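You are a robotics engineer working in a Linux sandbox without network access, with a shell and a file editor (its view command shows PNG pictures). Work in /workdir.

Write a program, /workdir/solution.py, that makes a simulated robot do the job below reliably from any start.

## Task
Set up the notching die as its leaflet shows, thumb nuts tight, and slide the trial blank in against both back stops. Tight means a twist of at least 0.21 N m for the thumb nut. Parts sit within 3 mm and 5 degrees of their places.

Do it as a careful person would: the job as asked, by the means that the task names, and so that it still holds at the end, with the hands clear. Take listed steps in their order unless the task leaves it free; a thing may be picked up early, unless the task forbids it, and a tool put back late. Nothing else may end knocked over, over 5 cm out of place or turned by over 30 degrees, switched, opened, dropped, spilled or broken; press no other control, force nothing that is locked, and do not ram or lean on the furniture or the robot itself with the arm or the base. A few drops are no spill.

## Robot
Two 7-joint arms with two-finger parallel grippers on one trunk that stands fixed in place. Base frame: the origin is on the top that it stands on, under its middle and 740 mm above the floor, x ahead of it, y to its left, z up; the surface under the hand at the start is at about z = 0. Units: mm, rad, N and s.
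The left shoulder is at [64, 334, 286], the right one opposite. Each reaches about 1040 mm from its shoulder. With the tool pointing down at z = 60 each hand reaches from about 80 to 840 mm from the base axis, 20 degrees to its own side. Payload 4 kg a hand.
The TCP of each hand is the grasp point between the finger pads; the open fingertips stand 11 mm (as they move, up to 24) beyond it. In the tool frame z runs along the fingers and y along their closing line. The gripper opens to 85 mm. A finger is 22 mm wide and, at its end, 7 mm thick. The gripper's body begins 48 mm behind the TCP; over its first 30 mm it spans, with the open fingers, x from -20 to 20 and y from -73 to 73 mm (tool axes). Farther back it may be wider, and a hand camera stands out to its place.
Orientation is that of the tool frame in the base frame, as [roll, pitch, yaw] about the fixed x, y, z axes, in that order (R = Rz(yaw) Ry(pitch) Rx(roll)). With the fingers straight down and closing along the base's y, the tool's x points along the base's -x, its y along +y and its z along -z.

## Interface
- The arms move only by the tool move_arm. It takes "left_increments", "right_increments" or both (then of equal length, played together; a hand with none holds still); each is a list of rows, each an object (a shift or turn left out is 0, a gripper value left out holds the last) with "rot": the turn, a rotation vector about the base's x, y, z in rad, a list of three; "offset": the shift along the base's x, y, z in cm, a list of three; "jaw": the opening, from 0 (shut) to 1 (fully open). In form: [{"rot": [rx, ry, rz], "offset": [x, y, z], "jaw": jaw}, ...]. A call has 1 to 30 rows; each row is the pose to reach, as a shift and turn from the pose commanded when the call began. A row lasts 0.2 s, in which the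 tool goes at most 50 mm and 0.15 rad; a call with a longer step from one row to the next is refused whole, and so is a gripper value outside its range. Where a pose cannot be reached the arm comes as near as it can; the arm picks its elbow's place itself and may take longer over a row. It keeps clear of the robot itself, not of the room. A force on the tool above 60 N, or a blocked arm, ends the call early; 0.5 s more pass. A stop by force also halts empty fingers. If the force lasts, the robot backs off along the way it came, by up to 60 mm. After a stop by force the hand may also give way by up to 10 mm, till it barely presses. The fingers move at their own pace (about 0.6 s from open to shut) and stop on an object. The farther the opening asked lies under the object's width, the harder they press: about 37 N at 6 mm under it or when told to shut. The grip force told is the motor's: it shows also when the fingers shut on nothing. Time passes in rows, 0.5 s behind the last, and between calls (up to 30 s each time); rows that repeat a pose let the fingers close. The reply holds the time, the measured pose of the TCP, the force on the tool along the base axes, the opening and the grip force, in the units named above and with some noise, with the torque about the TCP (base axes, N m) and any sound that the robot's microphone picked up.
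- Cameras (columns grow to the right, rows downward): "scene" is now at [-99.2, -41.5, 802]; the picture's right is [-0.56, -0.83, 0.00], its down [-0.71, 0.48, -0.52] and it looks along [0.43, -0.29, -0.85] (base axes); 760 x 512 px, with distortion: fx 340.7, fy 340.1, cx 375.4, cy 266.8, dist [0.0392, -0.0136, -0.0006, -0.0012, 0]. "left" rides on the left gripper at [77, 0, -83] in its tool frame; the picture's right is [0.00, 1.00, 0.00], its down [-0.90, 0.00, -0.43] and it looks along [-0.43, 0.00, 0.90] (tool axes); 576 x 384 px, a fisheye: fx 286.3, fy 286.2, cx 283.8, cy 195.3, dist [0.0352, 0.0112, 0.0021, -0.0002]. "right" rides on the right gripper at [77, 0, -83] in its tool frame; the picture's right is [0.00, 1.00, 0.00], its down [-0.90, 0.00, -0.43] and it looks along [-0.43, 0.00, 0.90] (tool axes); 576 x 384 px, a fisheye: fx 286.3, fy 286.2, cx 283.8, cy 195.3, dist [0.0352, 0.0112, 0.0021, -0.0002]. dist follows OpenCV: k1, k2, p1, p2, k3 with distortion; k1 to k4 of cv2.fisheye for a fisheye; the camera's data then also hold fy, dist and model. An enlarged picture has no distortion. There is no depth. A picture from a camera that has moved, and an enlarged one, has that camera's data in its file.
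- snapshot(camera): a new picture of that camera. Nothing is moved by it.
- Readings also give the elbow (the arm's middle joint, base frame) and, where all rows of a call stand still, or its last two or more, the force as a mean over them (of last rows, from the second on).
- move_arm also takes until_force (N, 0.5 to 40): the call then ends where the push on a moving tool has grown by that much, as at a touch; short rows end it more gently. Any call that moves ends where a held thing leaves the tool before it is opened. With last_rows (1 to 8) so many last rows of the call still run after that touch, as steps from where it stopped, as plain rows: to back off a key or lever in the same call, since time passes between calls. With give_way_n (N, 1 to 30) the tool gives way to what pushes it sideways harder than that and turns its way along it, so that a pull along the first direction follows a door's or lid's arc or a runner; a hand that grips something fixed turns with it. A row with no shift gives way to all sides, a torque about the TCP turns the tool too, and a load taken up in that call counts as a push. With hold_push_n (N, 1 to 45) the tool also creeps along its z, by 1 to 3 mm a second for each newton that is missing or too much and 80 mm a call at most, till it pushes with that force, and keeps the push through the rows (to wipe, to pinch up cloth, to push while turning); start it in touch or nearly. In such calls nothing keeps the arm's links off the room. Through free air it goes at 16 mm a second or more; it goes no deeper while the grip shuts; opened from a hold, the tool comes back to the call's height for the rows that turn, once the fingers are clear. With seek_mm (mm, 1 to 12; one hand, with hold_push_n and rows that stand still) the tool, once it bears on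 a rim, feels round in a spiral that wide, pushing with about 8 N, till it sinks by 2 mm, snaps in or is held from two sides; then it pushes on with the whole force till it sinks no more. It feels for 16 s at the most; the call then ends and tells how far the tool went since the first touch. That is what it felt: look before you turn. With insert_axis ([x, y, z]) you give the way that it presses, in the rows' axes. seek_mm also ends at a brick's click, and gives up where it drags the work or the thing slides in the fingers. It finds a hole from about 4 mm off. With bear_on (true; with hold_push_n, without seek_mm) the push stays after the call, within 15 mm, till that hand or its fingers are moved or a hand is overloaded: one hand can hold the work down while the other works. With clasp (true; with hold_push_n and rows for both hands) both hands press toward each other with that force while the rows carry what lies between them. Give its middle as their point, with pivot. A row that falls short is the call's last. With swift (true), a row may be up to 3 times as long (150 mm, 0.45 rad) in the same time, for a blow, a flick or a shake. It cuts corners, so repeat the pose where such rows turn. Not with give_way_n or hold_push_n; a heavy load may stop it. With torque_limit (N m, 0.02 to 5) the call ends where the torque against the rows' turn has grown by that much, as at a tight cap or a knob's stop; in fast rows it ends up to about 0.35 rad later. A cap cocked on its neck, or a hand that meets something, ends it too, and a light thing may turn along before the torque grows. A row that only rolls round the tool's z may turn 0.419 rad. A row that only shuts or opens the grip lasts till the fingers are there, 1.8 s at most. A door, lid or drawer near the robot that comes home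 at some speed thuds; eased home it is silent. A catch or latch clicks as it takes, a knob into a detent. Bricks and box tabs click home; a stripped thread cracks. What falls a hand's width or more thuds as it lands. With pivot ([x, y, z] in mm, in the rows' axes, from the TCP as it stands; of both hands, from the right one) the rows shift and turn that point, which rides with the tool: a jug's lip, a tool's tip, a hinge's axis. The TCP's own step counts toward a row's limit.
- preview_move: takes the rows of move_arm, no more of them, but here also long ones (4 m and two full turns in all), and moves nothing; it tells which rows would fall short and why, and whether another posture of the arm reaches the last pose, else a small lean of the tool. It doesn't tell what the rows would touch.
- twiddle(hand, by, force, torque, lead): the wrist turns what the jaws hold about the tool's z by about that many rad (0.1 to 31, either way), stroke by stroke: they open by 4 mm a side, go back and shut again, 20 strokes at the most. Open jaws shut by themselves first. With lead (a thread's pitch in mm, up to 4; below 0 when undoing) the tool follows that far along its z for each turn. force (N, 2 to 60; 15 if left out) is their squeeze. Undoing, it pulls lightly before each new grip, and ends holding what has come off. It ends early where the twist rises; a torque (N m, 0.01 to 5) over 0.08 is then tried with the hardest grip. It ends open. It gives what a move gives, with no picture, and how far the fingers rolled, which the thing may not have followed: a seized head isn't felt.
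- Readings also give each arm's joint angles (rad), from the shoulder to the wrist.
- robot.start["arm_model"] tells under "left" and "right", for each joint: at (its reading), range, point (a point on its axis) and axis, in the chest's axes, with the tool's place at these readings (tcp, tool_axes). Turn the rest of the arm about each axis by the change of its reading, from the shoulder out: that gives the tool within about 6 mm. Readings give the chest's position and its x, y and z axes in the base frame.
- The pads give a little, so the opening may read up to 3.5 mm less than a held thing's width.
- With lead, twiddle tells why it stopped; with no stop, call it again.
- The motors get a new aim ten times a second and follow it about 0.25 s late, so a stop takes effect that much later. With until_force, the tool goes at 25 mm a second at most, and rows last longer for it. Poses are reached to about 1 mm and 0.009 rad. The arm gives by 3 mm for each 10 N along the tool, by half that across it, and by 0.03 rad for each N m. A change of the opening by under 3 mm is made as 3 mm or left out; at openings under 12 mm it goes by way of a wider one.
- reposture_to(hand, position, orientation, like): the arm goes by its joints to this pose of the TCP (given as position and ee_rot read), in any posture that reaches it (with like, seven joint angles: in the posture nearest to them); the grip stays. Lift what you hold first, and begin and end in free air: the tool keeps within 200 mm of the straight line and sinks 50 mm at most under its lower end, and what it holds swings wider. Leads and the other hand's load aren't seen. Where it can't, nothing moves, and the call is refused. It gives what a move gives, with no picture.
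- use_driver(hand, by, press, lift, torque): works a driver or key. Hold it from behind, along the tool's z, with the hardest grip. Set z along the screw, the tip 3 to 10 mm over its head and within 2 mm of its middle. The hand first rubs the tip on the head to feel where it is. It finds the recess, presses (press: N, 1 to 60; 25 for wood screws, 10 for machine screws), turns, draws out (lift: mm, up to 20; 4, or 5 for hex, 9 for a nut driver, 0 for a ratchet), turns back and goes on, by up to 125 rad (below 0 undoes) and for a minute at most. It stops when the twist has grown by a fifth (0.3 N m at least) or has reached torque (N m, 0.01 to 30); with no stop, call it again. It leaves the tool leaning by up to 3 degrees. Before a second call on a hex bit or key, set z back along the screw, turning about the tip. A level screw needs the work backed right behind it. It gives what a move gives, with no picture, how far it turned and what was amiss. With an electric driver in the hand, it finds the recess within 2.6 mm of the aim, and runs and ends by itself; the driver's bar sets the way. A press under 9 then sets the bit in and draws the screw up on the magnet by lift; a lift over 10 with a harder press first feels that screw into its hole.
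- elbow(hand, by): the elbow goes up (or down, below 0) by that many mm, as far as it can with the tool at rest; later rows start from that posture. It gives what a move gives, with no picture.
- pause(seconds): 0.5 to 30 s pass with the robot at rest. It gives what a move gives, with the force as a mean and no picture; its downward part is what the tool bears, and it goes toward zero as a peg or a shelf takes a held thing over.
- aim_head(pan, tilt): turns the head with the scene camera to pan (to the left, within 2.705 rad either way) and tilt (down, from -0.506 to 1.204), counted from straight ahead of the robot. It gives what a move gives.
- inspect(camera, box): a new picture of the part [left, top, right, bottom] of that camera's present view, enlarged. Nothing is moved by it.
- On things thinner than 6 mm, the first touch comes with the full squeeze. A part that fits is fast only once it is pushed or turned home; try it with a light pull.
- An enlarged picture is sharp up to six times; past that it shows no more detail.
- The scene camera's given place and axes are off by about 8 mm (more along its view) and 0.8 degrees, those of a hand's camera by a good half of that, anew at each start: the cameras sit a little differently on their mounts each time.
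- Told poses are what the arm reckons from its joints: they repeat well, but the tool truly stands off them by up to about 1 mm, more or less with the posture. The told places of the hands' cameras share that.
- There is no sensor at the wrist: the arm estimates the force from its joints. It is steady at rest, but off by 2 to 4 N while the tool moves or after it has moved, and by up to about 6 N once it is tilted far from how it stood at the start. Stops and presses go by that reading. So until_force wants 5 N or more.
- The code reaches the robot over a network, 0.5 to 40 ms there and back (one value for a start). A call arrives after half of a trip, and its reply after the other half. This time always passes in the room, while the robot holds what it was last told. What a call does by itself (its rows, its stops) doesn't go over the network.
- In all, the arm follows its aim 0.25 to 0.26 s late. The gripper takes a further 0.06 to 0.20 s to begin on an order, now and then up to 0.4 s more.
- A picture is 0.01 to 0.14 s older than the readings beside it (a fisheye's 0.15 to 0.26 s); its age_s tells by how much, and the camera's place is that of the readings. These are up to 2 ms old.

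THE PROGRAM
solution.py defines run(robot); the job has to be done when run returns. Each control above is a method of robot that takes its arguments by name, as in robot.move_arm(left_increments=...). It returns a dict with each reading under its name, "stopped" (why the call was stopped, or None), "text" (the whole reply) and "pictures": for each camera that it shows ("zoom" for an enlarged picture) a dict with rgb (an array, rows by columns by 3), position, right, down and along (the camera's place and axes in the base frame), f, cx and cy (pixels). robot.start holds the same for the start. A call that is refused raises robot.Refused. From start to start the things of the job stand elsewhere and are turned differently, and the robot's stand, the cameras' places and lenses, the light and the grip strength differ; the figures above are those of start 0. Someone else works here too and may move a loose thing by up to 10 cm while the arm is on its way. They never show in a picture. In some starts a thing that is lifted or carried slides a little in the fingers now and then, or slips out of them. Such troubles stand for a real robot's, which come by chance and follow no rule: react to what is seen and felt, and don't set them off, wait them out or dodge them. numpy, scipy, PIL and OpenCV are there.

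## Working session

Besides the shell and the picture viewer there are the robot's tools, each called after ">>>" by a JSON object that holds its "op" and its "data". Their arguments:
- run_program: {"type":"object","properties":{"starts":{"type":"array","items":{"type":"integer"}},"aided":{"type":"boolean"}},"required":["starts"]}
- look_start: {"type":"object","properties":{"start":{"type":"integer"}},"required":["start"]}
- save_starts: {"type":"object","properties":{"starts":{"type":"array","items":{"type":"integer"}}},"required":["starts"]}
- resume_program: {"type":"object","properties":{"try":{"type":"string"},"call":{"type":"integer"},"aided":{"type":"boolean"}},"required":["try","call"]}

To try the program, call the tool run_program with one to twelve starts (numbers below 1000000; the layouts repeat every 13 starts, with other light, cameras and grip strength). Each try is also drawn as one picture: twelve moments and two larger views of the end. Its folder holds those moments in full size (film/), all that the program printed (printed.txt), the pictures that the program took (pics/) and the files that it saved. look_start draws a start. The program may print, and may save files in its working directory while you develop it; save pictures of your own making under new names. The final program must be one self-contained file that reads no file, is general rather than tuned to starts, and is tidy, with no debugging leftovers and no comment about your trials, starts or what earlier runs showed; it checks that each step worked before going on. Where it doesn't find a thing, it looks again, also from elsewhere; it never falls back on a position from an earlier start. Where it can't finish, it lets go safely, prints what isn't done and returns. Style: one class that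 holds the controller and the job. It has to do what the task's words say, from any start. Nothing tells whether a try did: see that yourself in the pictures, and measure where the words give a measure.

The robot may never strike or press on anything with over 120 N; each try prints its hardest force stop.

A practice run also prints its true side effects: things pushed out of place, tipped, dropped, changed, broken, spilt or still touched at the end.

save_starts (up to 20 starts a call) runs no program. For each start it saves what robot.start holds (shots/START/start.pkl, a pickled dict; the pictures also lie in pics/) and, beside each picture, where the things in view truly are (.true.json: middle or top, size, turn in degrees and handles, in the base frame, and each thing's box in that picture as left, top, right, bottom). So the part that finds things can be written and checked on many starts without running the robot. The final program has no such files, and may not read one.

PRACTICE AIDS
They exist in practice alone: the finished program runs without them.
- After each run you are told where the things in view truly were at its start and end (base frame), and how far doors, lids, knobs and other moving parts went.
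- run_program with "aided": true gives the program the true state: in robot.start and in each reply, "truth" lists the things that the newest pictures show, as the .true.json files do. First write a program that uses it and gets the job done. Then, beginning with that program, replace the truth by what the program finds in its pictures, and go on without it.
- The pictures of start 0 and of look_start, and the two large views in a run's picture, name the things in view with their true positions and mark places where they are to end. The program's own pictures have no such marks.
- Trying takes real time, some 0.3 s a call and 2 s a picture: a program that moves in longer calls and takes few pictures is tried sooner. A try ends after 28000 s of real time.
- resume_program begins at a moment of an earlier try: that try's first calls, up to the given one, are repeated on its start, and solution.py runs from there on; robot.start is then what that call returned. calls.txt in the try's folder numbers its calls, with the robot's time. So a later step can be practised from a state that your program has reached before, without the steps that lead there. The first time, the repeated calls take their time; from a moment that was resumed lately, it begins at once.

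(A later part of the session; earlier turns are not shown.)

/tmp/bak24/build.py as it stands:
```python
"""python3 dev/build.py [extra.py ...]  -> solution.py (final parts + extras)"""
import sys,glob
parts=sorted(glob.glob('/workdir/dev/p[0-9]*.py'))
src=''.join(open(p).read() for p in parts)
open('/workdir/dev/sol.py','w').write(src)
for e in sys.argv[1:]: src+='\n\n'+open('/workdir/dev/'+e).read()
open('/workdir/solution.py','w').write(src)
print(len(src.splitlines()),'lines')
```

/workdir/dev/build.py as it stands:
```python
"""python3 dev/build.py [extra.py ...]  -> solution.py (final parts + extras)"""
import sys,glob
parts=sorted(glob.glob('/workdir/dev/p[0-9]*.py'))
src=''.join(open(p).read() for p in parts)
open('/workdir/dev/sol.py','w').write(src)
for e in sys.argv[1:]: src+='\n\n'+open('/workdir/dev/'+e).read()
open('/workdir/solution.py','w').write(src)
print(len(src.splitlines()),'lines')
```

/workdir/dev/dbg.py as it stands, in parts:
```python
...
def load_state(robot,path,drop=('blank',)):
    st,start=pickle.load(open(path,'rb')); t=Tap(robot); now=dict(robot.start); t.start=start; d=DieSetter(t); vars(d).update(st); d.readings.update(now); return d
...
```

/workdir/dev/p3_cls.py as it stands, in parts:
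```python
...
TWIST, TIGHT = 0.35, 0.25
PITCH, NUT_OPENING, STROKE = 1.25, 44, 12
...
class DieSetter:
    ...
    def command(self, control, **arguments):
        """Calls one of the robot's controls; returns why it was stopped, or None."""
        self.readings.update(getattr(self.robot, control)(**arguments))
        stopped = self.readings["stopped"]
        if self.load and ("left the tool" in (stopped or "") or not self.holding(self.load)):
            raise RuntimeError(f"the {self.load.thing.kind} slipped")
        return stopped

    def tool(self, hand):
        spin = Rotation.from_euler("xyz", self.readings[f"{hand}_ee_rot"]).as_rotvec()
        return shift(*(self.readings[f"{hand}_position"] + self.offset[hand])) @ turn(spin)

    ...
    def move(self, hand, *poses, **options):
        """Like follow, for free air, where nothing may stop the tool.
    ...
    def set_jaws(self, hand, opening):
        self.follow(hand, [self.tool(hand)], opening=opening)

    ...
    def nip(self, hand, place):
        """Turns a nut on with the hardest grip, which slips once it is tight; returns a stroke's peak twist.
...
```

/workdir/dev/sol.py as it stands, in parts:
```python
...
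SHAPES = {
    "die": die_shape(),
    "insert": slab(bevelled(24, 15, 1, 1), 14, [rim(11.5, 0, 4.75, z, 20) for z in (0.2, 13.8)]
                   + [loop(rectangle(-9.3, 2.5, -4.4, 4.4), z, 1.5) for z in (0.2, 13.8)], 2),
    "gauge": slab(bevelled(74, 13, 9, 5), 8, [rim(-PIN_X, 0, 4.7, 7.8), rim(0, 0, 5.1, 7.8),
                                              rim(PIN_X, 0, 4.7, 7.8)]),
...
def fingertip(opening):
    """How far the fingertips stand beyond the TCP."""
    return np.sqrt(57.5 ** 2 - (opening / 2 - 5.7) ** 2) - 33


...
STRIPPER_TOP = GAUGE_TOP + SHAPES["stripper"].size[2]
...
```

```bash
cd /workdir; cat dev/nip.py | head -40; for r in 039_start236 040_start236 041_start236 042_start236; do echo == $r; tail -14 runs/$r/printed.txt | cut -c1-260; done
```

```text
import numpy as np
def run(robot):
    h = HAND; S = {"r": robot.start}
    def nut():
        r = robot.snapshot(camera=h); p = S["r"][h + "_position"]
        return [t["yaw"] for t in r["truth"] if "thumb" in t["name"] and abs(t["centre"][1] - p[1]) < 50]
    def mv(rows, **k): S["r"] = robot.move_arm(**{h + "_increments": rows}, **k); return S["r"]
    def jaw(j): mv([{"jaw": j}] * 4)
    def roll(a, n): return mv([{"rot": [0, 0, a * k / n]} for k in range(1, n + 1)] + [{"rot": [0, 0, a]}])
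    def height(z): mv([{"offset": [0, 0, (z - S["r"][h + "_position"][2]) / 10]}] * 3)
    def tw(**k): S["r"] = robot.twiddle(hand=h, **k); print("twiddle", k, S["r"]["stopped"], S["r"][h + "_position"][2], nut())
    def stroke(tag, z, a, n, steps=1):
        height(z); jaw(0); M = []
        for _ in range(steps): r = roll(-a / steps, n); M.append(r[h + "_moment"][2])
        y = nut(); jaw(0.5); roll(a, 5)
        print(tag, "z", z, "->", r[h + "_position"][2], "F", r[h + "_grasp_force"], "q7", r[h + "_joint angles"][6], "nut", y, nut(), "Mmax", max(M), r["stopped"] or "")
    PLAN(locals())
== 039_start236
nip [(45.0, 82.0)] [(42.0, 82.0)] 0.24 [-0.03, 0.24, 0.14, 0.11, 0.07, 0.02, 0.18, 0.2, 0.09, 0.08, -0.05, 0.12]
Trying again, since the nut is not tight.
nip [(38.0, 82.0)] [(36.0, 82.0)] 0.22 [-0.02, 0.22, 0.12, 0.07, 0.08, 0.0, 0.03, 0.2, 0.14, 0.06, 0.09, 0.01]
Trying again, since the nut is not tight.
nip [(35.0, 82.0)] [(33.0, 82.0)] 0.32 [0.25, 0.18, 0.1, -0.0, 0.14, 0.2, 0.19, 0.04, -0.03, -0.14, 0.32, 0.21]
A nut is down and withstood 0.32 N m.
nip [(148.0, 89.0)] [(-127.0, 89.0)] 0.17 [0.02, 0.01, 0.04, -0.01, 0.03, 0.07, 0.03, 0.06, 0.17, 0.13, 0.08, 0.07]
Trying again, since the nut is not tight.
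nip [(122.0, 82.0)] [(118.0, 82.0)] 0.26 [0.26, 0.12, 0.17, 0.01, -0.08, 0.11, 0.16, 0.08, 0.09, 0.01, 0.11, 0.2]
A nut is down and withstood 0.26 N m.
== 040_start236
asked 26 17.8 17.6 27.3
asked 24 17.9 17.7 27.3
asked 21 22.6 22.4 27.3
asked 15 22.9 22.3 27.3
asked 8 22.9 22.4 27.3
asked 0 22.8 22.9 27.3
stepwise 26 17.4 27.3
stepwise 22 17.4 27.3
stepwise 18 22.7 27.3
stepwise 14 22.9 27.3
stepwise 0 22.3 27.3
stepwise 0 22.2 27.3
['left_contact_force: [1.6, -1.3, 1.0]', 'left_mean force: [1.6, -1.58, 1.05]', 'left_moment: [0.25, 0.28, 0.32]', 'left_grasp_force: 22.2']
nothing 17.8
== 041_start236
twiddle {'by': 6.5, 'force': 15, 'torque': 0.35, 'lead': 1.25} None 110.3 [48.0]
[48.0]
[46.0]
[46.0]
[44.0]
dry [17, 18, 20, 18, 14, 15, 15, 19, 16, 8, 14, 19, 20, 22, 22, 25, 23, 16, 15, 6, 4, 16, 16, 9] 0.01
dry [21, 23, 19, 24, 19, 12, 11, 13, 14, 17, 18, 11, 8, 9, 11, 10, 18, 11, 13, 15, 19, 13, 15, 15] 0.009
net [11, 14, 22, 17, 12, 18, 12, -1, -3, -5, 2, 18, 23, 17, 17, 13, 15, 14, 1, 12, 11, -1, -8, -3]
open [6, 10, 10, 10, 10, 10, 10, 6, 6, 3, 3, 3, 3, 3, 6, 6, 6, 10, 10, 10, 10, 10, 10, 6]
net [23, 15, 17, 9, 23, 18, 16, 20, 20, 15, 12, 14, 26, 24, 38, 27, 29, 27, 19, 27, 20, 14, 15, 9]
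open [6, 6, 10, 10, 10, 10, 10, 10, 6, 6, 6, 3, 3, 3, 3, 6, 6, 6, 10, 10, 10, 10, 10, 10]
== 042_start236
nip [(50.0, 82.0)] [(44.0, 82.0)] 0.28 [0.15, 0.08, -0.01, 0.01, 0.27, 0.14, 0.06, 0.1, 0.01, 0.23, 0.16, 0.14]
A nut is down; the twist read 0.28 N m.
nip [(148.0, 89.0)] [(-126.0, 89.0)] 0.12 [-0.04, 0.02, 0.02, 0.06, -0.02, 0.05, 0.04, 0.08, 0.0, 0.02, -0.02, 0.11]
Trying again, since the nut is not tight.
nip [(120.0, 82.0)] [(117.0, 82.0)] 0.33 [-0.01, 0.15, 0.18, 0.16, 0.07, -0.0, 0.17, 0.28, 0.22, 0.13, 0.16, 0.12]
A nut is down; the twist read 0.33 N m.
```

```bash
cd /workdir; grep -n -B3 -A3 "twiddle" runs/047_start271/trace.txt | cut -c1-170 | head -24; cat > dev/x9.py <<'F'
def run(robot):
    d=load_state(robot,'/workdir/runs/047_start271/state_blank.pkl'); hand=HAND
    p0=np.array(d.readings[hand+'_position'])
    def nut():
        r=robot.snapshot(camera=hand)
        return [(round(t['yaw'],1),t['centre'][2]) for t in r['truth'] if 'thumb' in t['name'] and abs(t['centre'][1]-p0[1])<50]
    def tw(**k):
        s=d.command('twiddle',hand=hand,**k); print('twiddle',k,(s or '')[:50],d.readings[hand+'_position'][2],nut(),flush=True); return s
    print(nut())
    for _ in range(5):
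        h=d.tool(hand)[2,3]
        if tw(by=31,force=4,torque=0.05,lead=PITCH) or d.tool(hand)[2,3]>h+1: break
    rise=3+fingertip(SHAPES['nut'].size[1]); place=(*d.tool(hand)[:2,3],STRIPPER_TOP+rise)
    def home():
        t=d.tool(hand); t[:3,3]=place; d.move(hand,t,step=4,rest=1)
    for f in (2,4,4,8,8,12,16):
        home(); tw(by=2,force=f,torque=0.08)
    for k in range(4):
        home(); tw(by=31,force=15,torque=TWIST,lead=PITCH)
        t=d.nip(hand,place); print('nip',round(t,2),nut(),flush=True)
    d.set_jaws(hand,0); print('grip',d.readings[hand+'_grasp_force'])
F

```

```text
648-  view 98 right eye [ 256. -330.  265.]
649-#414 t=962.2 move_arm r n=1 p=[331.5, -323.1, 140.8] F=[2.3, 0.7, -1.8] o=44.4 q=[-0.84, 0.39, -1.08, 2.26, 0.51, 0.76, 2.57]   
650-#415 t=964.1 move_arm r n=7 p=[331.3, -322.3, 116.4] F=[-0.2, 1.5, -0.9] o=44.4 q=[-0.75, 0.43, -0.99, 2.31, 0.6, 0.66, 2.48]   
651:#416 t=1029.4 twiddle r n=0 p=[331.1, -323.6, 113.6] F=[-0.3, -0.4, -2.0] o=41.7 q=[0.46, 0.28, 0.52, 2.35, -0.24, 0.56, -1.99]   
652:#417 t=1092.0 twiddle r n=0 p=[331.5, -323.6, 111.0] F=[0.5, 0.2, -3.6] o=41.7 q=[1.04, 0.92, 1.72, 2.37, -0.99, 1.22, -3.06]   
653:#418 t=1164.1 twiddle r n=0 p=[330.5, -323.3, 113.2] F=[0.2, 0.9, -1.8] o=41.1 q=[1.04, 0.67, 1.5, 2.37, -0.87, 0.94, -2.36] the twist at the wrist rose to the torque
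654-#419 t=1165.3 move_arm r n=1 p=[330.5, -323.3, 113.2] F=[0.2, 0.9, -1.9] o=44.1 q=[1.04, 0.67, 1.5, 2.37, -0.87, 0.94, -2.36]   
655-#420 t=1167.8 move_arm r n=10 p=[332.1, -322.9, 108.8] F=[-1.2, 0.9, -2.2] o=44.1 q=[0.9, 0.46, 1.17, 2.37, -0.68, 0.71, -1.48]   
656-#421 t=1169.0 move_arm r n=1 p=[331.9, -322.7, 108.8] F=[-2.3, 2.6, -0.7] o=27.9 q=[0.9, 0.46, 1.17, 2.37, -0.68, 0.7, -1.48]   
--
756-  view 100 right eye [ 270. -496.  265.]
757-#518 t=1298.5 move_arm r n=1 p=[331.1, -535.8, 141.0] F=[-1.0, -0.2, -1.5] o=43.5 q=[-1.25, 0.44, -0.78, 2.08, 0.43, 0.79, 2.7]   
758-#519 t=1300.4 move_arm r n=7 p=[331.7, -536.1, 116.3] F=[0.1, 0.1, -0.6] o=43.5 q=[-1.19, 0.48, -0.72, 2.12, 0.5, 0.71, 2.63]   
759:#520 t=1366.0 twiddle r n=0 p=[331.4, -536.4, 112.3] F=[0.6, 0.8, -1.9] o=42.3 q=[-0.04, 0.47, 0.82, 2.15, -0.52, 0.72, -1.72]   
760:#521 t=1427.1 twiddle r n=0 p=[331.5, -536.4, 109.4] F=[-0.4, 1.0, -2.4] o=41.1 q=[0.22, 0.74, 1.34, 2.16, -0.88, 1.01, -3.04]   
761:#522 t=1481.1 twiddle r n=0 p=[331.0, -536.9, 107.0] F=[-0.4, 0.1, -1.5] o=41.1 q=[-0.04, 0.48, 0.82, 2.15, -0.53, 0.72, -1.43] the twist at the wrist rose to the tor
762-#523 t=1482.3 move_arm r n=1 p=[331.0, -536.9, 107.0] F=[-0.4, 0.2, -1.5] o=44.4 q=[-0.04, 0.48, 0.82, 2.15, -0.53, 0.72, -1.43]   
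763-#524 t=1483.4 move_arm r n=3 p=[330.8, -536.4, 108.8] F=[0.4, 0.6, -2.1] o=44.4 q=[-0.08, 0.46, 0.76, 2.15, -0.48, 0.7, -1.26]   
764-#525 t=1484.5 move_arm r n=1 p=[331.1, -536.7, 108.8] F=[1.2, 0.6, -1.3] o=27.9 q=[-0.08, 0.47, 0.76, 2.15, -0.48, 0.7, -1.26]   
```

```bash
cd /workdir; cmp solution.py dev/final_a.py && echo same; wc -l solution.py dev/p*.py; cat dev/x9.py; grep -n "def tighten" -A60 dev/p3_cls.py | head -120
```

```text
same
  2469 solution.py
   371 dev/p1_geo.py
   188 dev/p2_vis.py
   249 dev/p2b_det.py
   238 dev/p2c_job.py
  1000 dev/p3_cls.py
   426 dev/p4_blank.py
    74 dev/proto.py
  5015 total
def run(robot):
    d=load_state(robot,'/workdir/runs/047_start271/state_blank.pkl'); hand=HAND
    p0=np.array(d.readings[hand+'_position'])
    def nut():
        r=robot.snapshot(camera=hand)
        return [(round(t['yaw'],1),t['centre'][2]) for t in r['truth'] if 'thumb' in t['name'] and abs(t['centre'][1]-p0[1])<50]
    def tw(**k):
        s=d.command('twiddle',hand=hand,**k); print('twiddle',k,(s or '')[:50],d.readings[hand+'_position'][2],nut(),flush=True); return s
    print(nut())
    for _ in range(5):
        h=d.tool(hand)[2,3]
        if tw(by=31,force=4,torque=0.05,lead=PITCH) or d.tool(hand)[2,3]>h+1: break
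    rise=3+fingertip(SHAPES['nut'].size[1]); place=(*d.tool(hand)[:2,3],STRIPPER_TOP+rise)
    def home():
        t=d.tool(hand); t[:3,3]=place; d.move(hand,t,step=4,rest=1)
    for f in (2,4,4,8,8,12,16):
        home(); tw(by=2,force=f,torque=0.08)
    for k in range(4):
        home(); tw(by=31,force=15,torque=TWIST,lead=PITCH)
        t=d.nip(hand,place); print('nip',round(t,2),nut(),flush=True)
    d.set_jaws(hand,0); print('grip',d.readings[hand+'_grasp_force'])
975:    def tighten(self, nut):
976-        """Turns a thumb nut down and nips it up; checks its twist and that it has come down."""
977-        hand, rise = self.active, 3 + fingertip(SHAPES["nut"].size[1])
978-        around, spot = self.surroundings(hand, nut), shift(*nut.pose[:2, 3], max(nut.pose[2, 3], STRIPPER_TOP + 3))
979-        tool = shift(z=rise) @ spot @ turn(Z, heading(spot[:3, 3] - self.shoulder[hand])) @ DOWN
980-        way = self.way(hand, [(pose, NUT_OPENING, None) for pose in (shift(z=60) @ tool, tool)], around)
981-        if way is None:
982-            raise RuntimeError("the nut cannot be reached from above")
983-        self.travel(hand, way.joints, NUT_OPENING)
984-        view = self.look(hand, centre("nut", nut.pose), 50)
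985-        tool[:2, 3] = align([view], "nut", nut.pose, (1, 1, 0.5, 0, 0, 0), around.bodies)[0][:2, 3]
986-        self.move(hand, shift(z=25) @ tool)
987-        self.follow(hand, [tool], step=4, until_force=10)
988-        for _ in range(5):
989-            height = self.tool(hand)[2, 3]
990-            stopped = self.command("twiddle", hand=hand, by=31, force=15, torque=TWIST, lead=PITCH)
991-            if stopped or self.tool(hand)[2, 3] > height + 1:
992-                break
993-        twist = self.nip(hand, (*tool[:2, 3], STRIPPER_TOP + rise))
994-        self.move(hand, shift(z=60) @ self.tool(hand), step=15, rest=2)
995-        view, down = self.look(hand, centre("nut", nut.pose), 50), shift(*tool[:2, 3], STRIPPER_TOP + 2)
996-        nut.pose, share = align([view], "nut", down, (0.4, 0.4, 3, 0, 0, 0), around.bodies)
997-        if twist < TIGHT or share < 0.5 or nut.pose[2, 3] > STRIPPER_TOP + 3.5:
998-            raise RuntimeError("the nut is not tight")
999-        print(f"A nut is down; the twist read {twist:.2f} N m.")
1000-        return True
```

```bash
cd /workdir; grep -n "def nip" -A36 dev/p3_cls.py; cat dev/dbg.py | head -80; sed -n 405,420p runs/047_start271/calls.txt | cut -c1-200; sed -n 512,530p runs/047_start271/calls.txt | cut -c1-200
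```

```text
958:    def nip(self, hand, place):
959-        """Turns a nut on with the hardest grip, which slips once it is tight; returns a stroke's peak twist.
960-
961-        What the arm reads on the same strokes with open fingers comes from its own joints, and is taken off.
962-        """
963-        roll, moments = self.joints(hand)[6], {0: [], NUT_OPENING: []}
964-        start = self.tool(hand) @ turn(Z, roll.clip(-2.4, 1.2) - roll)
965-        start[:3, 3] = place
966-        for opening in 2 * (0, 0, NUT_OPENING):
967-            self.set_jaws(hand, NUT_OPENING)
968-            self.move(hand, start, step=5, rest=1)
969-            self.set_jaws(hand, opening)
970-            for _ in range(STROKE):
971-                self.follow(hand, [self.tool(hand) @ turn(Z, 0.1)], rest=2)
972-                moments[opening].append(self.readings[f"{hand}_moment"][2])
973-        return np.reshape(moments[0], (-1, STROKE)).max(1).mean() - np.mean(moments[NUT_OPENING])
974-
975-    def tighten(self, nut):
976-        """Turns a thumb nut down and nips it up; checks its twist and that it has come down."""
977-        hand, rise = self.active, 3 + fingertip(SHAPES["nut"].size[1])
978-        around, spot = self.surroundings(hand, nut), shift(*nut.pose[:2, 3], max(nut.pose[2, 3], STRIPPER_TOP + 3))
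979-        tool = shift(z=rise) @ spot @ turn(Z, heading(spot[:3, 3] - self.shoulder[hand])) @ DOWN
980-        way = self.way(hand, [(pose, NUT_OPENING, None) for pose in (shift(z=60) @ tool, tool)], around)
981-        if way is None:
982-            raise RuntimeError("the nut cannot be reached from above")
983-        self.travel(hand, way.joints, NUT_OPENING)
984-        view = self.look(hand, centre("nut", nut.pose), 50)
985-        tool[:2, 3] = align([view], "nut", nut.pose, (1, 1, 0.5, 0, 0, 0), around.bodies)[0][:2, 3]
986-        self.move(hand, shift(z=25) @ tool)
987-        self.follow(hand, [tool], step=4, until_force=10)
988-        for _ in range(5):
989-            height = self.tool(hand)[2, 3]
990-            stopped = self.command("twiddle", hand=hand, by=31, force=15, torque=TWIST, lead=PITCH)
991-            if stopped or self.tool(hand)[2, 3] > height + 1:
992-                break
993-        twist = self.nip(hand, (*tool[:2, 3], STRIPPER_TOP + rise))
994-        self.move(hand, shift(z=60) @ self.tool(hand), step=15, rest=2)
import pickle, time, traceback
LOG=[]
class Tap:
    def __init__(s,robot): s._r=robot; s.start=robot.start; s.Refused=robot.Refused; s.n=0
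    def __getattr__(s,name):
        def call(**kw):
            s.n+=1
            try: r=getattr(s._r,name)(**kw)
            except s.Refused as e:
                trace('REFUSED',name,e); raise
            h=kw.get('hand') or ('left' if 'left_increments' in kw else 'right')
            if name in('move_arm','reposture_to','twiddle'):
                trace(f"#{s.n} t={r['clock']} {name} {h[0]} n={len(kw.get(h+'_increments',[]))} p={r[h+'_position']} F={r[h+'_contact_force']} o={r[h+'_opening']} q={np.round(r[h+'_joint angles'],2).tolist()}",r['stopped'] or '',r.get('sound',''),r.get('heard',''))
            else: trace(f"#{s.n} {name}")
            return r
        return call
TR=open('trace.txt','w')
def trace(*a): print(*a,file=TR,flush=True)
def say(*a): print(*a); trace(*a)
def fmt(p): return f"{np.round(p[:3,3],1).tolist()} yaw {np.degrees(heading(p[:3,0])):.1f} tilt {np.degrees(np.arccos(min(1,p[2,2]))):.1f}"
_pic=DieSetter.picture
def picture(self,camera,box):
    v=_pic(self,camera,box); v.id=len(LOG); z=dict(self.readings['pictures']['zoom']); z['rgb']=cv2.imencode('.png',z['rgb'],[cv2.IMWRITE_PNG_COMPRESSION,1])[1]
    LOG.append(dict(pic=z,camera=camera,mount=self.mount.get(camera,np.eye(4)),screens=v.screens,tool=self.tool(camera) if camera in HANDS else None,die=self.die,call=self.robot.n,truth=self.readings.get('truth'),
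        things=[(t.kind,t.pose.copy()) for t in self.things],load=self.load and (self.load.thing.kind,self.load.grip.copy())))
    trace('  view',v.id,camera,'eye',v.eye[:3,3].round())
    return v
DieSetter.picture=picture
_align=align
def align(views,kind,pose,spread,screens=(),frame=None):
    p,s=_align(views,kind,pose,spread,screens,frame)
    for v in views: LOG[v.id].setdefault('fits',[]).append(dict(kind=kind,start=pose,pose=p,share=s,spread=spread,frame=frame,views=[w.id for w in views],screens=list(screens)))
    return p,s
def finish(): pickle.dump(LOG,open('views.pkl','wb'))
import os
def wrap_method(name,show):
    f=getattr(DieSetter,name)
    def g(self,*a,**k):
        trace('>>',name,*[x.kind+' '+fmt(x.pose) if hasattr(x,'kind') else (x.thing.kind+' '+fmt(x.thing.pose)+f' {x.hand} cost {x.cost:.2f} tilt {np.degrees(np.arccos(-(x.thing.pose@x.grip)[2,2].clip(-1,1))):.0f}' if hasattr(x,'thing') else x if isinstance(x,str) else '' ) for x in a])
        try: r=f(self,*a,**k)
        except RuntimeError as e: trace('<< FAIL',name,e); raise
        if show: trace('<<',name,show(self,a,r))
        return r
    setattr(DieSetter,name,g)
def gf(p): return f"tip {np.round(moved(p,(0,0,24.3))).tolist()} dir {np.degrees(heading(p[:3,2])):.0f} roll {p[2,1]:.0f}"
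for n,sh in dict(seek=lambda s,a,r:[fmt(t.pose)+f' m{t.match:.2f}' for t in s.loose(a[0]) if t.doubt==200],see_held_blank=lambda s,a,r:(fmt(r),gf(s.load.grip)),pick=lambda s,a,r:r,put=None,drag=None,bring_out=None,set_aside=None,recover=None,pinch=None,hand_over=None,feed=None,push_blank=lambda s,a,r:r,
    calibrate=lambda s,a,r:r and (fmt(s.die),np.round(difference(np.eye(4),s.mount[a[0]])*[1,1,1,1e3,1e3,1e3],1).tolist()),
    measure_grip=lambda s,a,r:(r is not None and fmt(inverse(s.die)@r),gf(s.load.grip)),plan_haul=lambda s,a,r:(r.hand,np.round(r.path[-1]).tolist(),len(r.path)),
    seated=lambda s,a,r:(bool(r),fmt(inverse(s.die)@a[0].pose)),tighten=lambda s,a,r:fmt(inverse(s.die)@a[0].pose),
    find=lambda s,a,r:[(np.round(t.pose[:3,3]).tolist(),round(float(t.match),2)) for t in r],
    blank_in_die=lambda s,a,r:r is not None and fmt(r),see_blank=lambda s,a,r:fmt(r.pose),
    plan_pinch=lambda s,a,r:r and (r.hand,gf(r.grip),round(float(r.cost),2)),plan_handing=lambda s,a,r:(gf(r.grip),round(float(r.cost),2))).items(): wrap_method(n,sh)
def save_state(d,name):
    pickle.dump(({k:v for k,v in vars(d).items() if k not in('robot','readings','mishaps')},d.robot.start),open(name+'.pkl','wb')); trace('STATE',name,'after call',d.robot.n)
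def load_state(robot,path,drop=('blank',)):
    st,start=pickle.load(open(path,'rb')); t=Tap(robot); now=dict(robot.start); t.start=start; d=DieSetter(t); vars(d).update(st); d.readings.update(now); return d
_persist=DieSetter.persist
def persist(self,step,*a):
    name=getattr(step,'__name__','')
    if name=='insert_blank' or (name=='fit_one' and len(a[1])==len(STEPS[a[0]])): save_state(self,'state_'+(a[0] if a else 'blank'))
    return _persist(self,step,*a)
DieSetter.persist=persist
def run(robot):
    d=DieSetter(Tap(robot))
    try: d.work()
    except Exception: say(traceback.format_exc())
    finish()
405 946.8 s inspect
406 948.9 s move_arm
407 949.8 s move_arm
408 951.3 s move_arm
409 951.3 s inspect
410 956.1 s reposture_to
411 960.5 s reposture_to
412 961.4 s move_arm
413 961.4 s inspect
414 962.2 s move_arm
415 964.1 s move_arm
416 1029.4 s twiddle
417 1092.0 s twiddle
418 1164.1 s twiddle
419 1165.3 s move_arm
420 1167.8 s move_arm
512 1284.0 s reposture_to
513 1289.8 s reposture_to
514 1295.5 s reposture_to
515 1296.8 s reposture_to
516 1297.7 s move_arm
517 1297.7 s inspect
518 1298.5 s move_arm
519 1300.4 s move_arm
520 1366.0 s twiddle
521 1427.1 s twiddle
522 1481.1 s twiddle
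523 1482.3 s move_arm
524 1483.4 s move_arm
525 1484.5 s move_arm
526 1485.6 s move_arm
527 1486.8 s move_arm
528 1487.9 s move_arm
529 1489.0 s move_arm
530 1490.1 s move_arm
```

```bash
cd /workdir; sed -i '1i HAND="right"' dev/x9.py; python3 dev/build.py dbg.py x9.py; tail -22 solution.py | head -5
```

```text
2565 lines
HAND="right"
def run(robot):
    d=load_state(robot,'/workdir/runs/047_start271/state_blank.pkl'); hand=HAND
    p0=np.array(d.readings[hand+'_position'])
    def nut():
```

>>> {"op": "resume_program", "data": {"try": "047_start271", "call": 519, "aided": true}}

```text
start 271: the program ran to its end; ended at 2290 s after 407 calls; force stops 0; side effects: nd nut0 is still touched; picture: runs/048_start271/film.png
truly, at the start (base frame, mm): die insert middle [460.0, -266.0, 7.0], turned 138.0 degrees; die insert middle [232.0, -48.0, 7.0], turned -6.0 degrees; die insert middle [216.0, -355.0, 7.0], turned -134.0 degrees; die insert middle [195.0, -646.0, 7.0], turned 43.0 degrees; back stop middle [225.0, -777.0, 20.0], turned -59.0 degrees; side gauge middle [599.0, -141.0, 4.0], turned 54.0 degrees; stripper bar middle [362.0, -141.0, 5.0], turned -3.0 degrees; back stop middle [317.0, -873.0, 15.0], turned 104.0 degrees; side gauge middle [421.0, -814.0, 4.0], turned 6.0 degrees; stripper bar middle [449.0, -475.0, 5.0], turned 17.0 degrees; trial blank middle [223.0, -192.0, 40.0], turned -126.0 degrees; thumb nut middle [357.0, -707.0, 8.0], turned 104.0 degrees; thumb nut middle [421.0, -600.0, 8.0], turned 101.0 degrees; stop holder middle [237.0, -796.0, 9.0], turned -59.0 degrees; hairpin strap middle [439.0, 55.0, 6.0], turned -90.0 degrees; hairpin strap middle [371.0, 55.0, 6.0], turned -90.0 degrees
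truly, at the end (base frame, mm): die insert middle [274.0, -525.0, 57.0], turned -90.0 degrees; die insert middle [274.0, -335.0, 57.0], turned 90.0 degrees; die insert middle [388.0, -335.0, 57.0], turned 90.0 degrees; die insert middle [388.0, -525.0, 57.0], turned -89.0 degrees; back stop middle [399.0, -390.0, 66.0], turned 91.0 degrees; side gauge middle [332.0, -323.0, 68.0], turned -90.0 degrees; stripper bar middle [331.0, -527.0, 77.0], turned -90.0 degrees; back stop middle [398.0, -469.0, 66.0], turned 139.0 degrees; side gauge middle [332.0, -537.0, 68.0], turned 90.0 degrees; stripper bar middle [332.0, -333.0, 77.0], turned 90.0 degrees; trial blank middle [223.0, -192.0, 40.0], turned -126.0 degrees; thumb nut middle [331.0, -536.0, 89.0], turned 154.0 degrees; thumb nut middle [331.0, -323.0, 89.0], turned 129.0 degrees; stop holder middle [237.0, -796.0, 9.0], turned -59.0 degrees; die leaflet middle [619.0, -444.0, 133.0], turned -87.0 degrees; blank stand middle [235.0, -201.0, 20.0], turned -126.0 degrees
[(-166.0, 97.0)]
twiddle {'by': 31, 'force': 4, 'torque': 0.05, 'lead': 1.25}  112.4 [(-121.0, 93.0)]
twiddle {'by': 31, 'force': 4, 'torque': 0.05, 'lead': 1.25}  110.0 [(138.0, 91.0)]
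twiddle {'by': 31, 'force': 4, 'torque': 0.05, 'lead': 1.25} the twist at the wrist rose to the torque asked fo 109.2 [(0.0, 90.0)]
twiddle {'by': 2, 'force': 2, 'torque': 0.08}  108.7 [(-114.0, 90.0)]
twiddle {'by': 2, 'force': 4, 'torque': 0.08} the twist at the wrist rose to the torque asked fo 107.7 [(-169.0, 89.0)]
twiddle {'by': 2, 'force': 4, 'torque': 0.08} the twist at the wrist rose to the torque asked fo 108.6 [(-169.0, 89.0)]
twiddle {'by': 2, 'force': 8, 'torque': 0.08} the twist at the wrist rose to the torque asked fo 108.5 [(-171.0, 89.0)]
twiddle {'by': 2, 'force': 8, 'torque': 0.08} the twist at the wrist rose to the torque asked fo 108.4 [(-170.0, 89.0)]
twiddle {'by': 2, 'force': 12, 'torque': 0.08} the twist at the wrist rose to the torque asked fo 108.5 [(-171.0, 89.0)]
twiddle {'by': 2, 'force': 16, 'torque': 0.08} the twist at the wrist rose to the torque asked fo 108.5 [(-172.0, 89.0)]
twiddle {'by': 31, 'force': 15, 'torque': 0.35, 'lead': 1.25}  111.0 [(167.0, 89.0)]
nip 0.37 [(163.0, 89.0)]
twiddle {'by': 31, 'force': 15, 'torque': 0.35, 'lead': 1.25}  112.7 [(162.0, 89.0)]
nip 0.29 [(159.0, 89.0)]
twiddle {'by': 31, 'force': 15, 'torque': 0.35, 'lead': 1.25} the twist at the wrist rose to the torque asked fo 112.4 [(158.0, 89.0)]
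nip 0.31 [(157.0, 89.0)]
twiddle {'by': 31, 'force': 15, 'torque': 0.35, 'lead': 1.25} it turns too hard, or the strokes slip, at about 0 106.8 [(156.0, 89.0)]
nip 0.32 [(154.0, 89.0)]
grip 20.9
```

```bash
cd /workdir; cat dev/ed.py; grep -n "TWIST\|TIGHT\|STROKE" dev/p*.py; grep -n "def pressings" -A32 dev/p*.py; grep -n "def plan_haul" -A48 dev/p4_blank.py; cat /tmp/n6.py
```

```text
class F:
    def __init__(s,p): s.p='/workdir/dev/'+p; s.s=open(s.p).read()
    def rep(s,old,new):
        assert s.s.count(old)==1,(s.s.count(old),old)
        s.s=s.s.replace(old,new); return s
    def between(s,a,b,new):
        i=s.s.index(a); j=s.s.index(b,i) if b else len(s.s)
        s.s=s.s[:i]+new+s.s[j:]; return s
    def save(s): open(s.p,'w').write(s.s)
dev/p3_cls.py:10:TWIST, TIGHT = 0.35, 0.25
dev/p3_cls.py:11:PITCH, NUT_OPENING, STROKE = 1.25, 44, 12
dev/p3_cls.py:970:            for _ in range(STROKE):
dev/p3_cls.py:973:        return np.reshape(moments[0], (-1, STROKE)).max(1).mean() - np.mean(moments[NUT_OPENING])
dev/p3_cls.py:990:            stopped = self.command("twiddle", hand=hand, by=31, force=15, torque=TWIST, lead=PITCH)
dev/p3_cls.py:997:        if twist < TIGHT or share < 0.5 or nut.pose[2, 3] > STRIPPER_TOP + 3.5:
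dev/p2c_job.py:108:def pressings(kind, pose, cramped=False):
dev/p2c_job.py-109-    """Ways to set the fingertips on top of a resting thing: a cost, the tool's pose and its opening.
dev/p2c_job.py-110-
dev/p2c_job.py-111-    A thing that leans is best pressed where it is lowest, which spares what it leans on. One in
dev/p2c_job.py-112-    a cramped place may be pressed at its very end, with a hand that also leans sideways.
dev/p2c_job.py-113-    """
dev/p2c_job.py-114-    size, body, found = SHAPES[kind].size, placed(SHAPES[kind].bodies, pose)[-1], []
dev/p2c_job.py-115-    roof, long, frame = body.planes[body.planes[:, 2] > 0.1], size[0] > 60, turn(Z, heading(pose[:3, 0]))
dev/p2c_job.py-116-    leaning = int(long and abs(pose[2, 2]) < 0.998)
dev/p2c_job.py-117-    shares = list(product((0, 0.15, -0.15, 0.3, -0.3, *(0.42, -0.42) * (leaning or cramped)), (0, 0.25, -0.25)))
dev/p2c_job.py-118-    shares = np.array([(0, 0)] if kind in ROUND else shares)
dev/p2c_job.py-119-    spots = body.middle[:2] + shares * size[:2] @ frame[:2, :2].T
dev/p2c_job.py-120-    tops = (-(spots @ roof[:, :2].T + roof[:, 3]) / roof[:, 2]).min(1)
dev/p2c_job.py-121-    costs = abs(shares) @ (3, 2) + leaning * (tops - tops.min())
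dev/p2c_job.py-122-    leans = list(product(TILTS[:7] * 0.9, (0, 0.25, -0.25)) if cramped else product(TILTS[[0, 3, 4, 7, 8]] * 0.9, [0]))
dev/p2c_job.py-123-    for (cost, spot, top), yaw, (tilt, roll) in product(zip(costs, spots, tops), YAWS, leans):
dev/p2c_job.py-124-        opening = 30 * int(long and abs(np.sin(yaw)) > 0.99 and not cramped)
dev/p2c_job.py-125-        facing = frame @ turn(Z, yaw) @ turn(Y, tilt) @ turn(X, roll) @ DOWN
dev/p2c_job.py-126-        tool = shift(*spot, top) @ facing @ shift(*np.sign(facing[2, :2].round(3)) * (11, 7), -fingertip(opening))
dev/p2c_job.py-127-        found.append((cost + abs(tilt) + abs(roll) + 0.6 * (long and not opening), tool, opening))
dev/p2c_job.py-128-    return sorted(found, key=lambda pressing: pressing[0])
dev/p2c_job.py-129-
dev/p2c_job.py-130-
dev/p2c_job.py-131-# ---------------------------------------------------------------------------- the blank
dev/p2c_job.py-132-
dev/p2c_job.py-133-STAND = shift(15, 0, -STAND_TOP)
dev/p2c_job.py-134-HOME = shift(z=PLATE_TOP)
dev/p2c_job.py-135-LEAVE_OPENING, HANDING_OPENING = 26, 44
dev/p2c_job.py-136-HANDING_COST = 4.0
dev/p2c_job.py-137-BRINK = 22
dev/p2c_job.py-138-PAD = np.array(list(product((-11, -5, 0, 5, 11), [0], fingertip(1) - np.arange(0, 38, 3))))
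dev/p2c_job.py-139-
dev/p2c_job.py-140-
92:    def plan_haul(self, blank):
93-        """The press with the fingertips that takes the blank farthest along its track."""
94-        track, around, best = self.track(blank), {hand: self.surroundings(hand, blank) for hand in HANDS}, None
95-        for (cost, tool, opening), hand in product(pressings("blank", blank.pose), self.mount):
96-            if best and cost > 4:
97-                break
98-            hover, tip = shift(z=20) @ tool @ shift(z=-80), moved(tool, (0, 0, fingertip(opening)))
99-            for count in range(len(best.path) if best else 0, len(track)):
100-                path = track[:count + 1]
101-                tools = [hover, tool] + [shift(*point) @ tool for point in path] + [shift(*path[-1]) @ hover]
102-                backed = (tip + path)[:, 0].min() - opening / 2 > self.edge + BRINK - 4
103-                way = backed and self.way(hand, [(pose, opening, None) for pose in tools], around[hand])
104-                if not way or way.gap < 5 or self.shunned(hand, way.joints):
105-                    break
106-                best = SimpleNamespace(hand=hand, joints=way.joints, tool=tool, opening=opening, path=path)
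107-        if best is None:
108-            raise RuntimeError("no hand can slide the blank")
109-        return best
110-
111-    def see_blank(self):
112-        """Measures the blank from two sides, and by it the stand when it is first seen."""
113-        blank, views = self.find("blank")[0], []
114-        for _ in range(2):
115-            views.append(self.look_from_afar(blank.pose[:3, 3], 320, 260, [view.eye for view in views]))
116-            self.take_in(views[-1])
117-        tipped = 0.01 * (blank.pose[2, 2] < 0.9995)
118-        fits = [align(views, "blank", blank.pose, scale * np.array((3, 3, 0.7, tipped, tipped, 0.03)),
119-                      self.bodies(blank)) for scale in (1, 4)]
120-        blank.pose, share = max(fits, key=lambda fit: round(fit[1], 1))
121-        if share < 0.6 or not self.knows(blank):
122-            self.forget(blank)
123-            raise RuntimeError("the blank is not where it was")
124-        if self.stand is None and on_stand(blank.pose):
125-            pose = shift(z=STAND_TOP - blank.pose[2, 3]) @ blank.pose @ STAND
126-            self.stand = SimpleNamespace(kind="stand", pose=pose, loose=False)
127-            self.things.append(self.stand)
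128-        return blank
129-
130-    def pinch(self, blank, ledge):
131-        """Takes the blank by its faces where it overhangs."""
132-        hand, views = ledge.hand, []
133-        self.travel(hand, ledge.joints, ledge.opening)
134-        for near in (False, True):
135-            if near:
136-                self.move(hand, ledge.outside, step=12, rest=2)
137-            views.append(self.look(hand, blank.pose[:3, 3], 200))
138-        pose, share = align(views, "blank", blank.pose, (3, 3, 2, 0, 0, 0.02), self.bodies(blank))
139-        blank.failed.append(ledge.flat)
140-        if share < 0.7 or apart(pose, blank.pose)[0] > (9 if hand in self.mount else 16):
import sys; sys.path.insert(0,'/workdir/dev')
from st import *
d=state('047_start271','stop'); d.readings.update(pickle.load(open('/workdir/runs/047_start271/readings_bo.pkl','rb')))
th=[t for t in d.things if t.kind=='insert' and t.pose[0,3]>380 and t.pose[1,3]>-400][0]; th.loose=True; th.failed=[]; d.load=None
th.pose=shift(288.7,-416,0)@turn(Z,np.radians(-150)); d.map_obstacles()
print(fmt(inverse(d.die)@th.pose))
around={h:d.surroundings(h,th) for h in HANDS}
t=time.time(); print('drag',d.plan_drag(th),time.time()-t)
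print('slides',[(round(c,1),np.round(p[-1])) for c,p in d.slides(th)][:5])
n=0
for (cost,tool,opening),hand in product(pressings('insert',th.pose),d.mount):
    st=[(shift(z=20)@tool@shift(z=-80),opening,None),(shift(z=12)@tool,opening,None),(tool,opening,None)]
    w=d.way(hand,st,around[hand])
    if w: n+=1; print(hand,round(cost,2),round(w.gap,1),np.round(moved(inverse(d.die)@tool,(0,0,24))),np.round(tool[:3,2],2))
print(n)
print(len(d.free_spots(th)))
cv2.imwrite('/workdir/dev/m.png',cv2.resize(mapimg(d),None,fx=1.4,fy=1.4,interpolation=0)[...,::-1])
```

```bash
cd /workdir; diff <(cat dev/bak31/p1_geo.py dev/bak31/p2_vis.py dev/bak31/p2b_det.py dev/bak31/p2c_job.py dev/bak31/p3_cls.py dev/bak31/p4_blank.py) <(cat dev/p1_geo.py dev/p2_vis.py dev/p2b_det.py dev/p2c_job.py dev/p3_cls.py dev/p4_blank.py); grep -l plan_haul runs/*/trace.txt | tail -8
```

```text
916c916
< def pressings(kind, pose):
---
> def pressings(kind, pose, cramped=False):
919c919,920
<     A thing that leans is best pressed where it is lowest, which spares what it leans on.
---
>     A thing that leans is best pressed where it is lowest, which spares what it leans on. One in
>     a cramped place may be pressed at its very end, with a hand that also leans sideways.
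924c925
<     shares = list(product((0, 0.15, -0.15, 0.3, -0.3, *(0.42, -0.42) * leaning), (0, 0.25, -0.25)))
---
>     shares = list(product((0, 0.15, -0.15, 0.3, -0.3, *(0.42, -0.42) * (leaning or cramped)), (0, 0.25, -0.25)))
929,933c930,935
<     for (cost, spot, top), yaw, tilt in product(zip(costs, spots, tops), YAWS, TILTS[[0, 3, 4, 7, 8]] * 0.9):
<         opening = 30 * int(long and abs(np.sin(yaw)) > 0.99)
<         tip = shift(-11 * np.sign(tilt), 0, -fingertip(opening))
<         tool = shift(*spot, top) @ frame @ turn(Z, yaw) @ turn(Y, tilt) @ DOWN @ tip
<         found.append((cost + abs(tilt) + 0.6 * (long and not opening), tool, opening))
---
>     leans = list(product(TILTS[:7] * 0.9, (0, 0.25, -0.25)) if cramped else product(TILTS[[0, 3, 4, 7, 8]] * 0.9, [0]))
>     for (cost, spot, top), yaw, (tilt, roll) in product(zip(costs, spots, tops), YAWS, leans):
>         opening = 30 * int(long and abs(np.sin(yaw)) > 0.99 and not cramped)
>         facing = frame @ turn(Z, yaw) @ turn(Y, tilt) @ turn(X, roll) @ DOWN
>         tool = shift(*spot, top) @ facing @ shift(*np.sign(facing[2, :2].round(3)) * (11, 7), -fingertip(opening))
>         found.append((cost + abs(tilt) + abs(roll) + 0.6 * (long and not opening), tool, opening))
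1830c1832
<     def plan_drag(self, thing):
---
>     def plan_drag(self, thing, cramped=False):
1833c1835
<         for (cost, tool, opening), hand in product(pressings(kind, thing.pose), self.mount):
---
>         for (cost, tool, opening), hand in product(pressings(kind, thing.pose, cramped), self.mount):
1901a1904
>         slide = slide or slidable and plan is None and self.plan_drag(thing, cramped=True)
runs/023_start176/trace.txt
runs/028_start224/trace.txt
runs/028_start232/trace.txt
```

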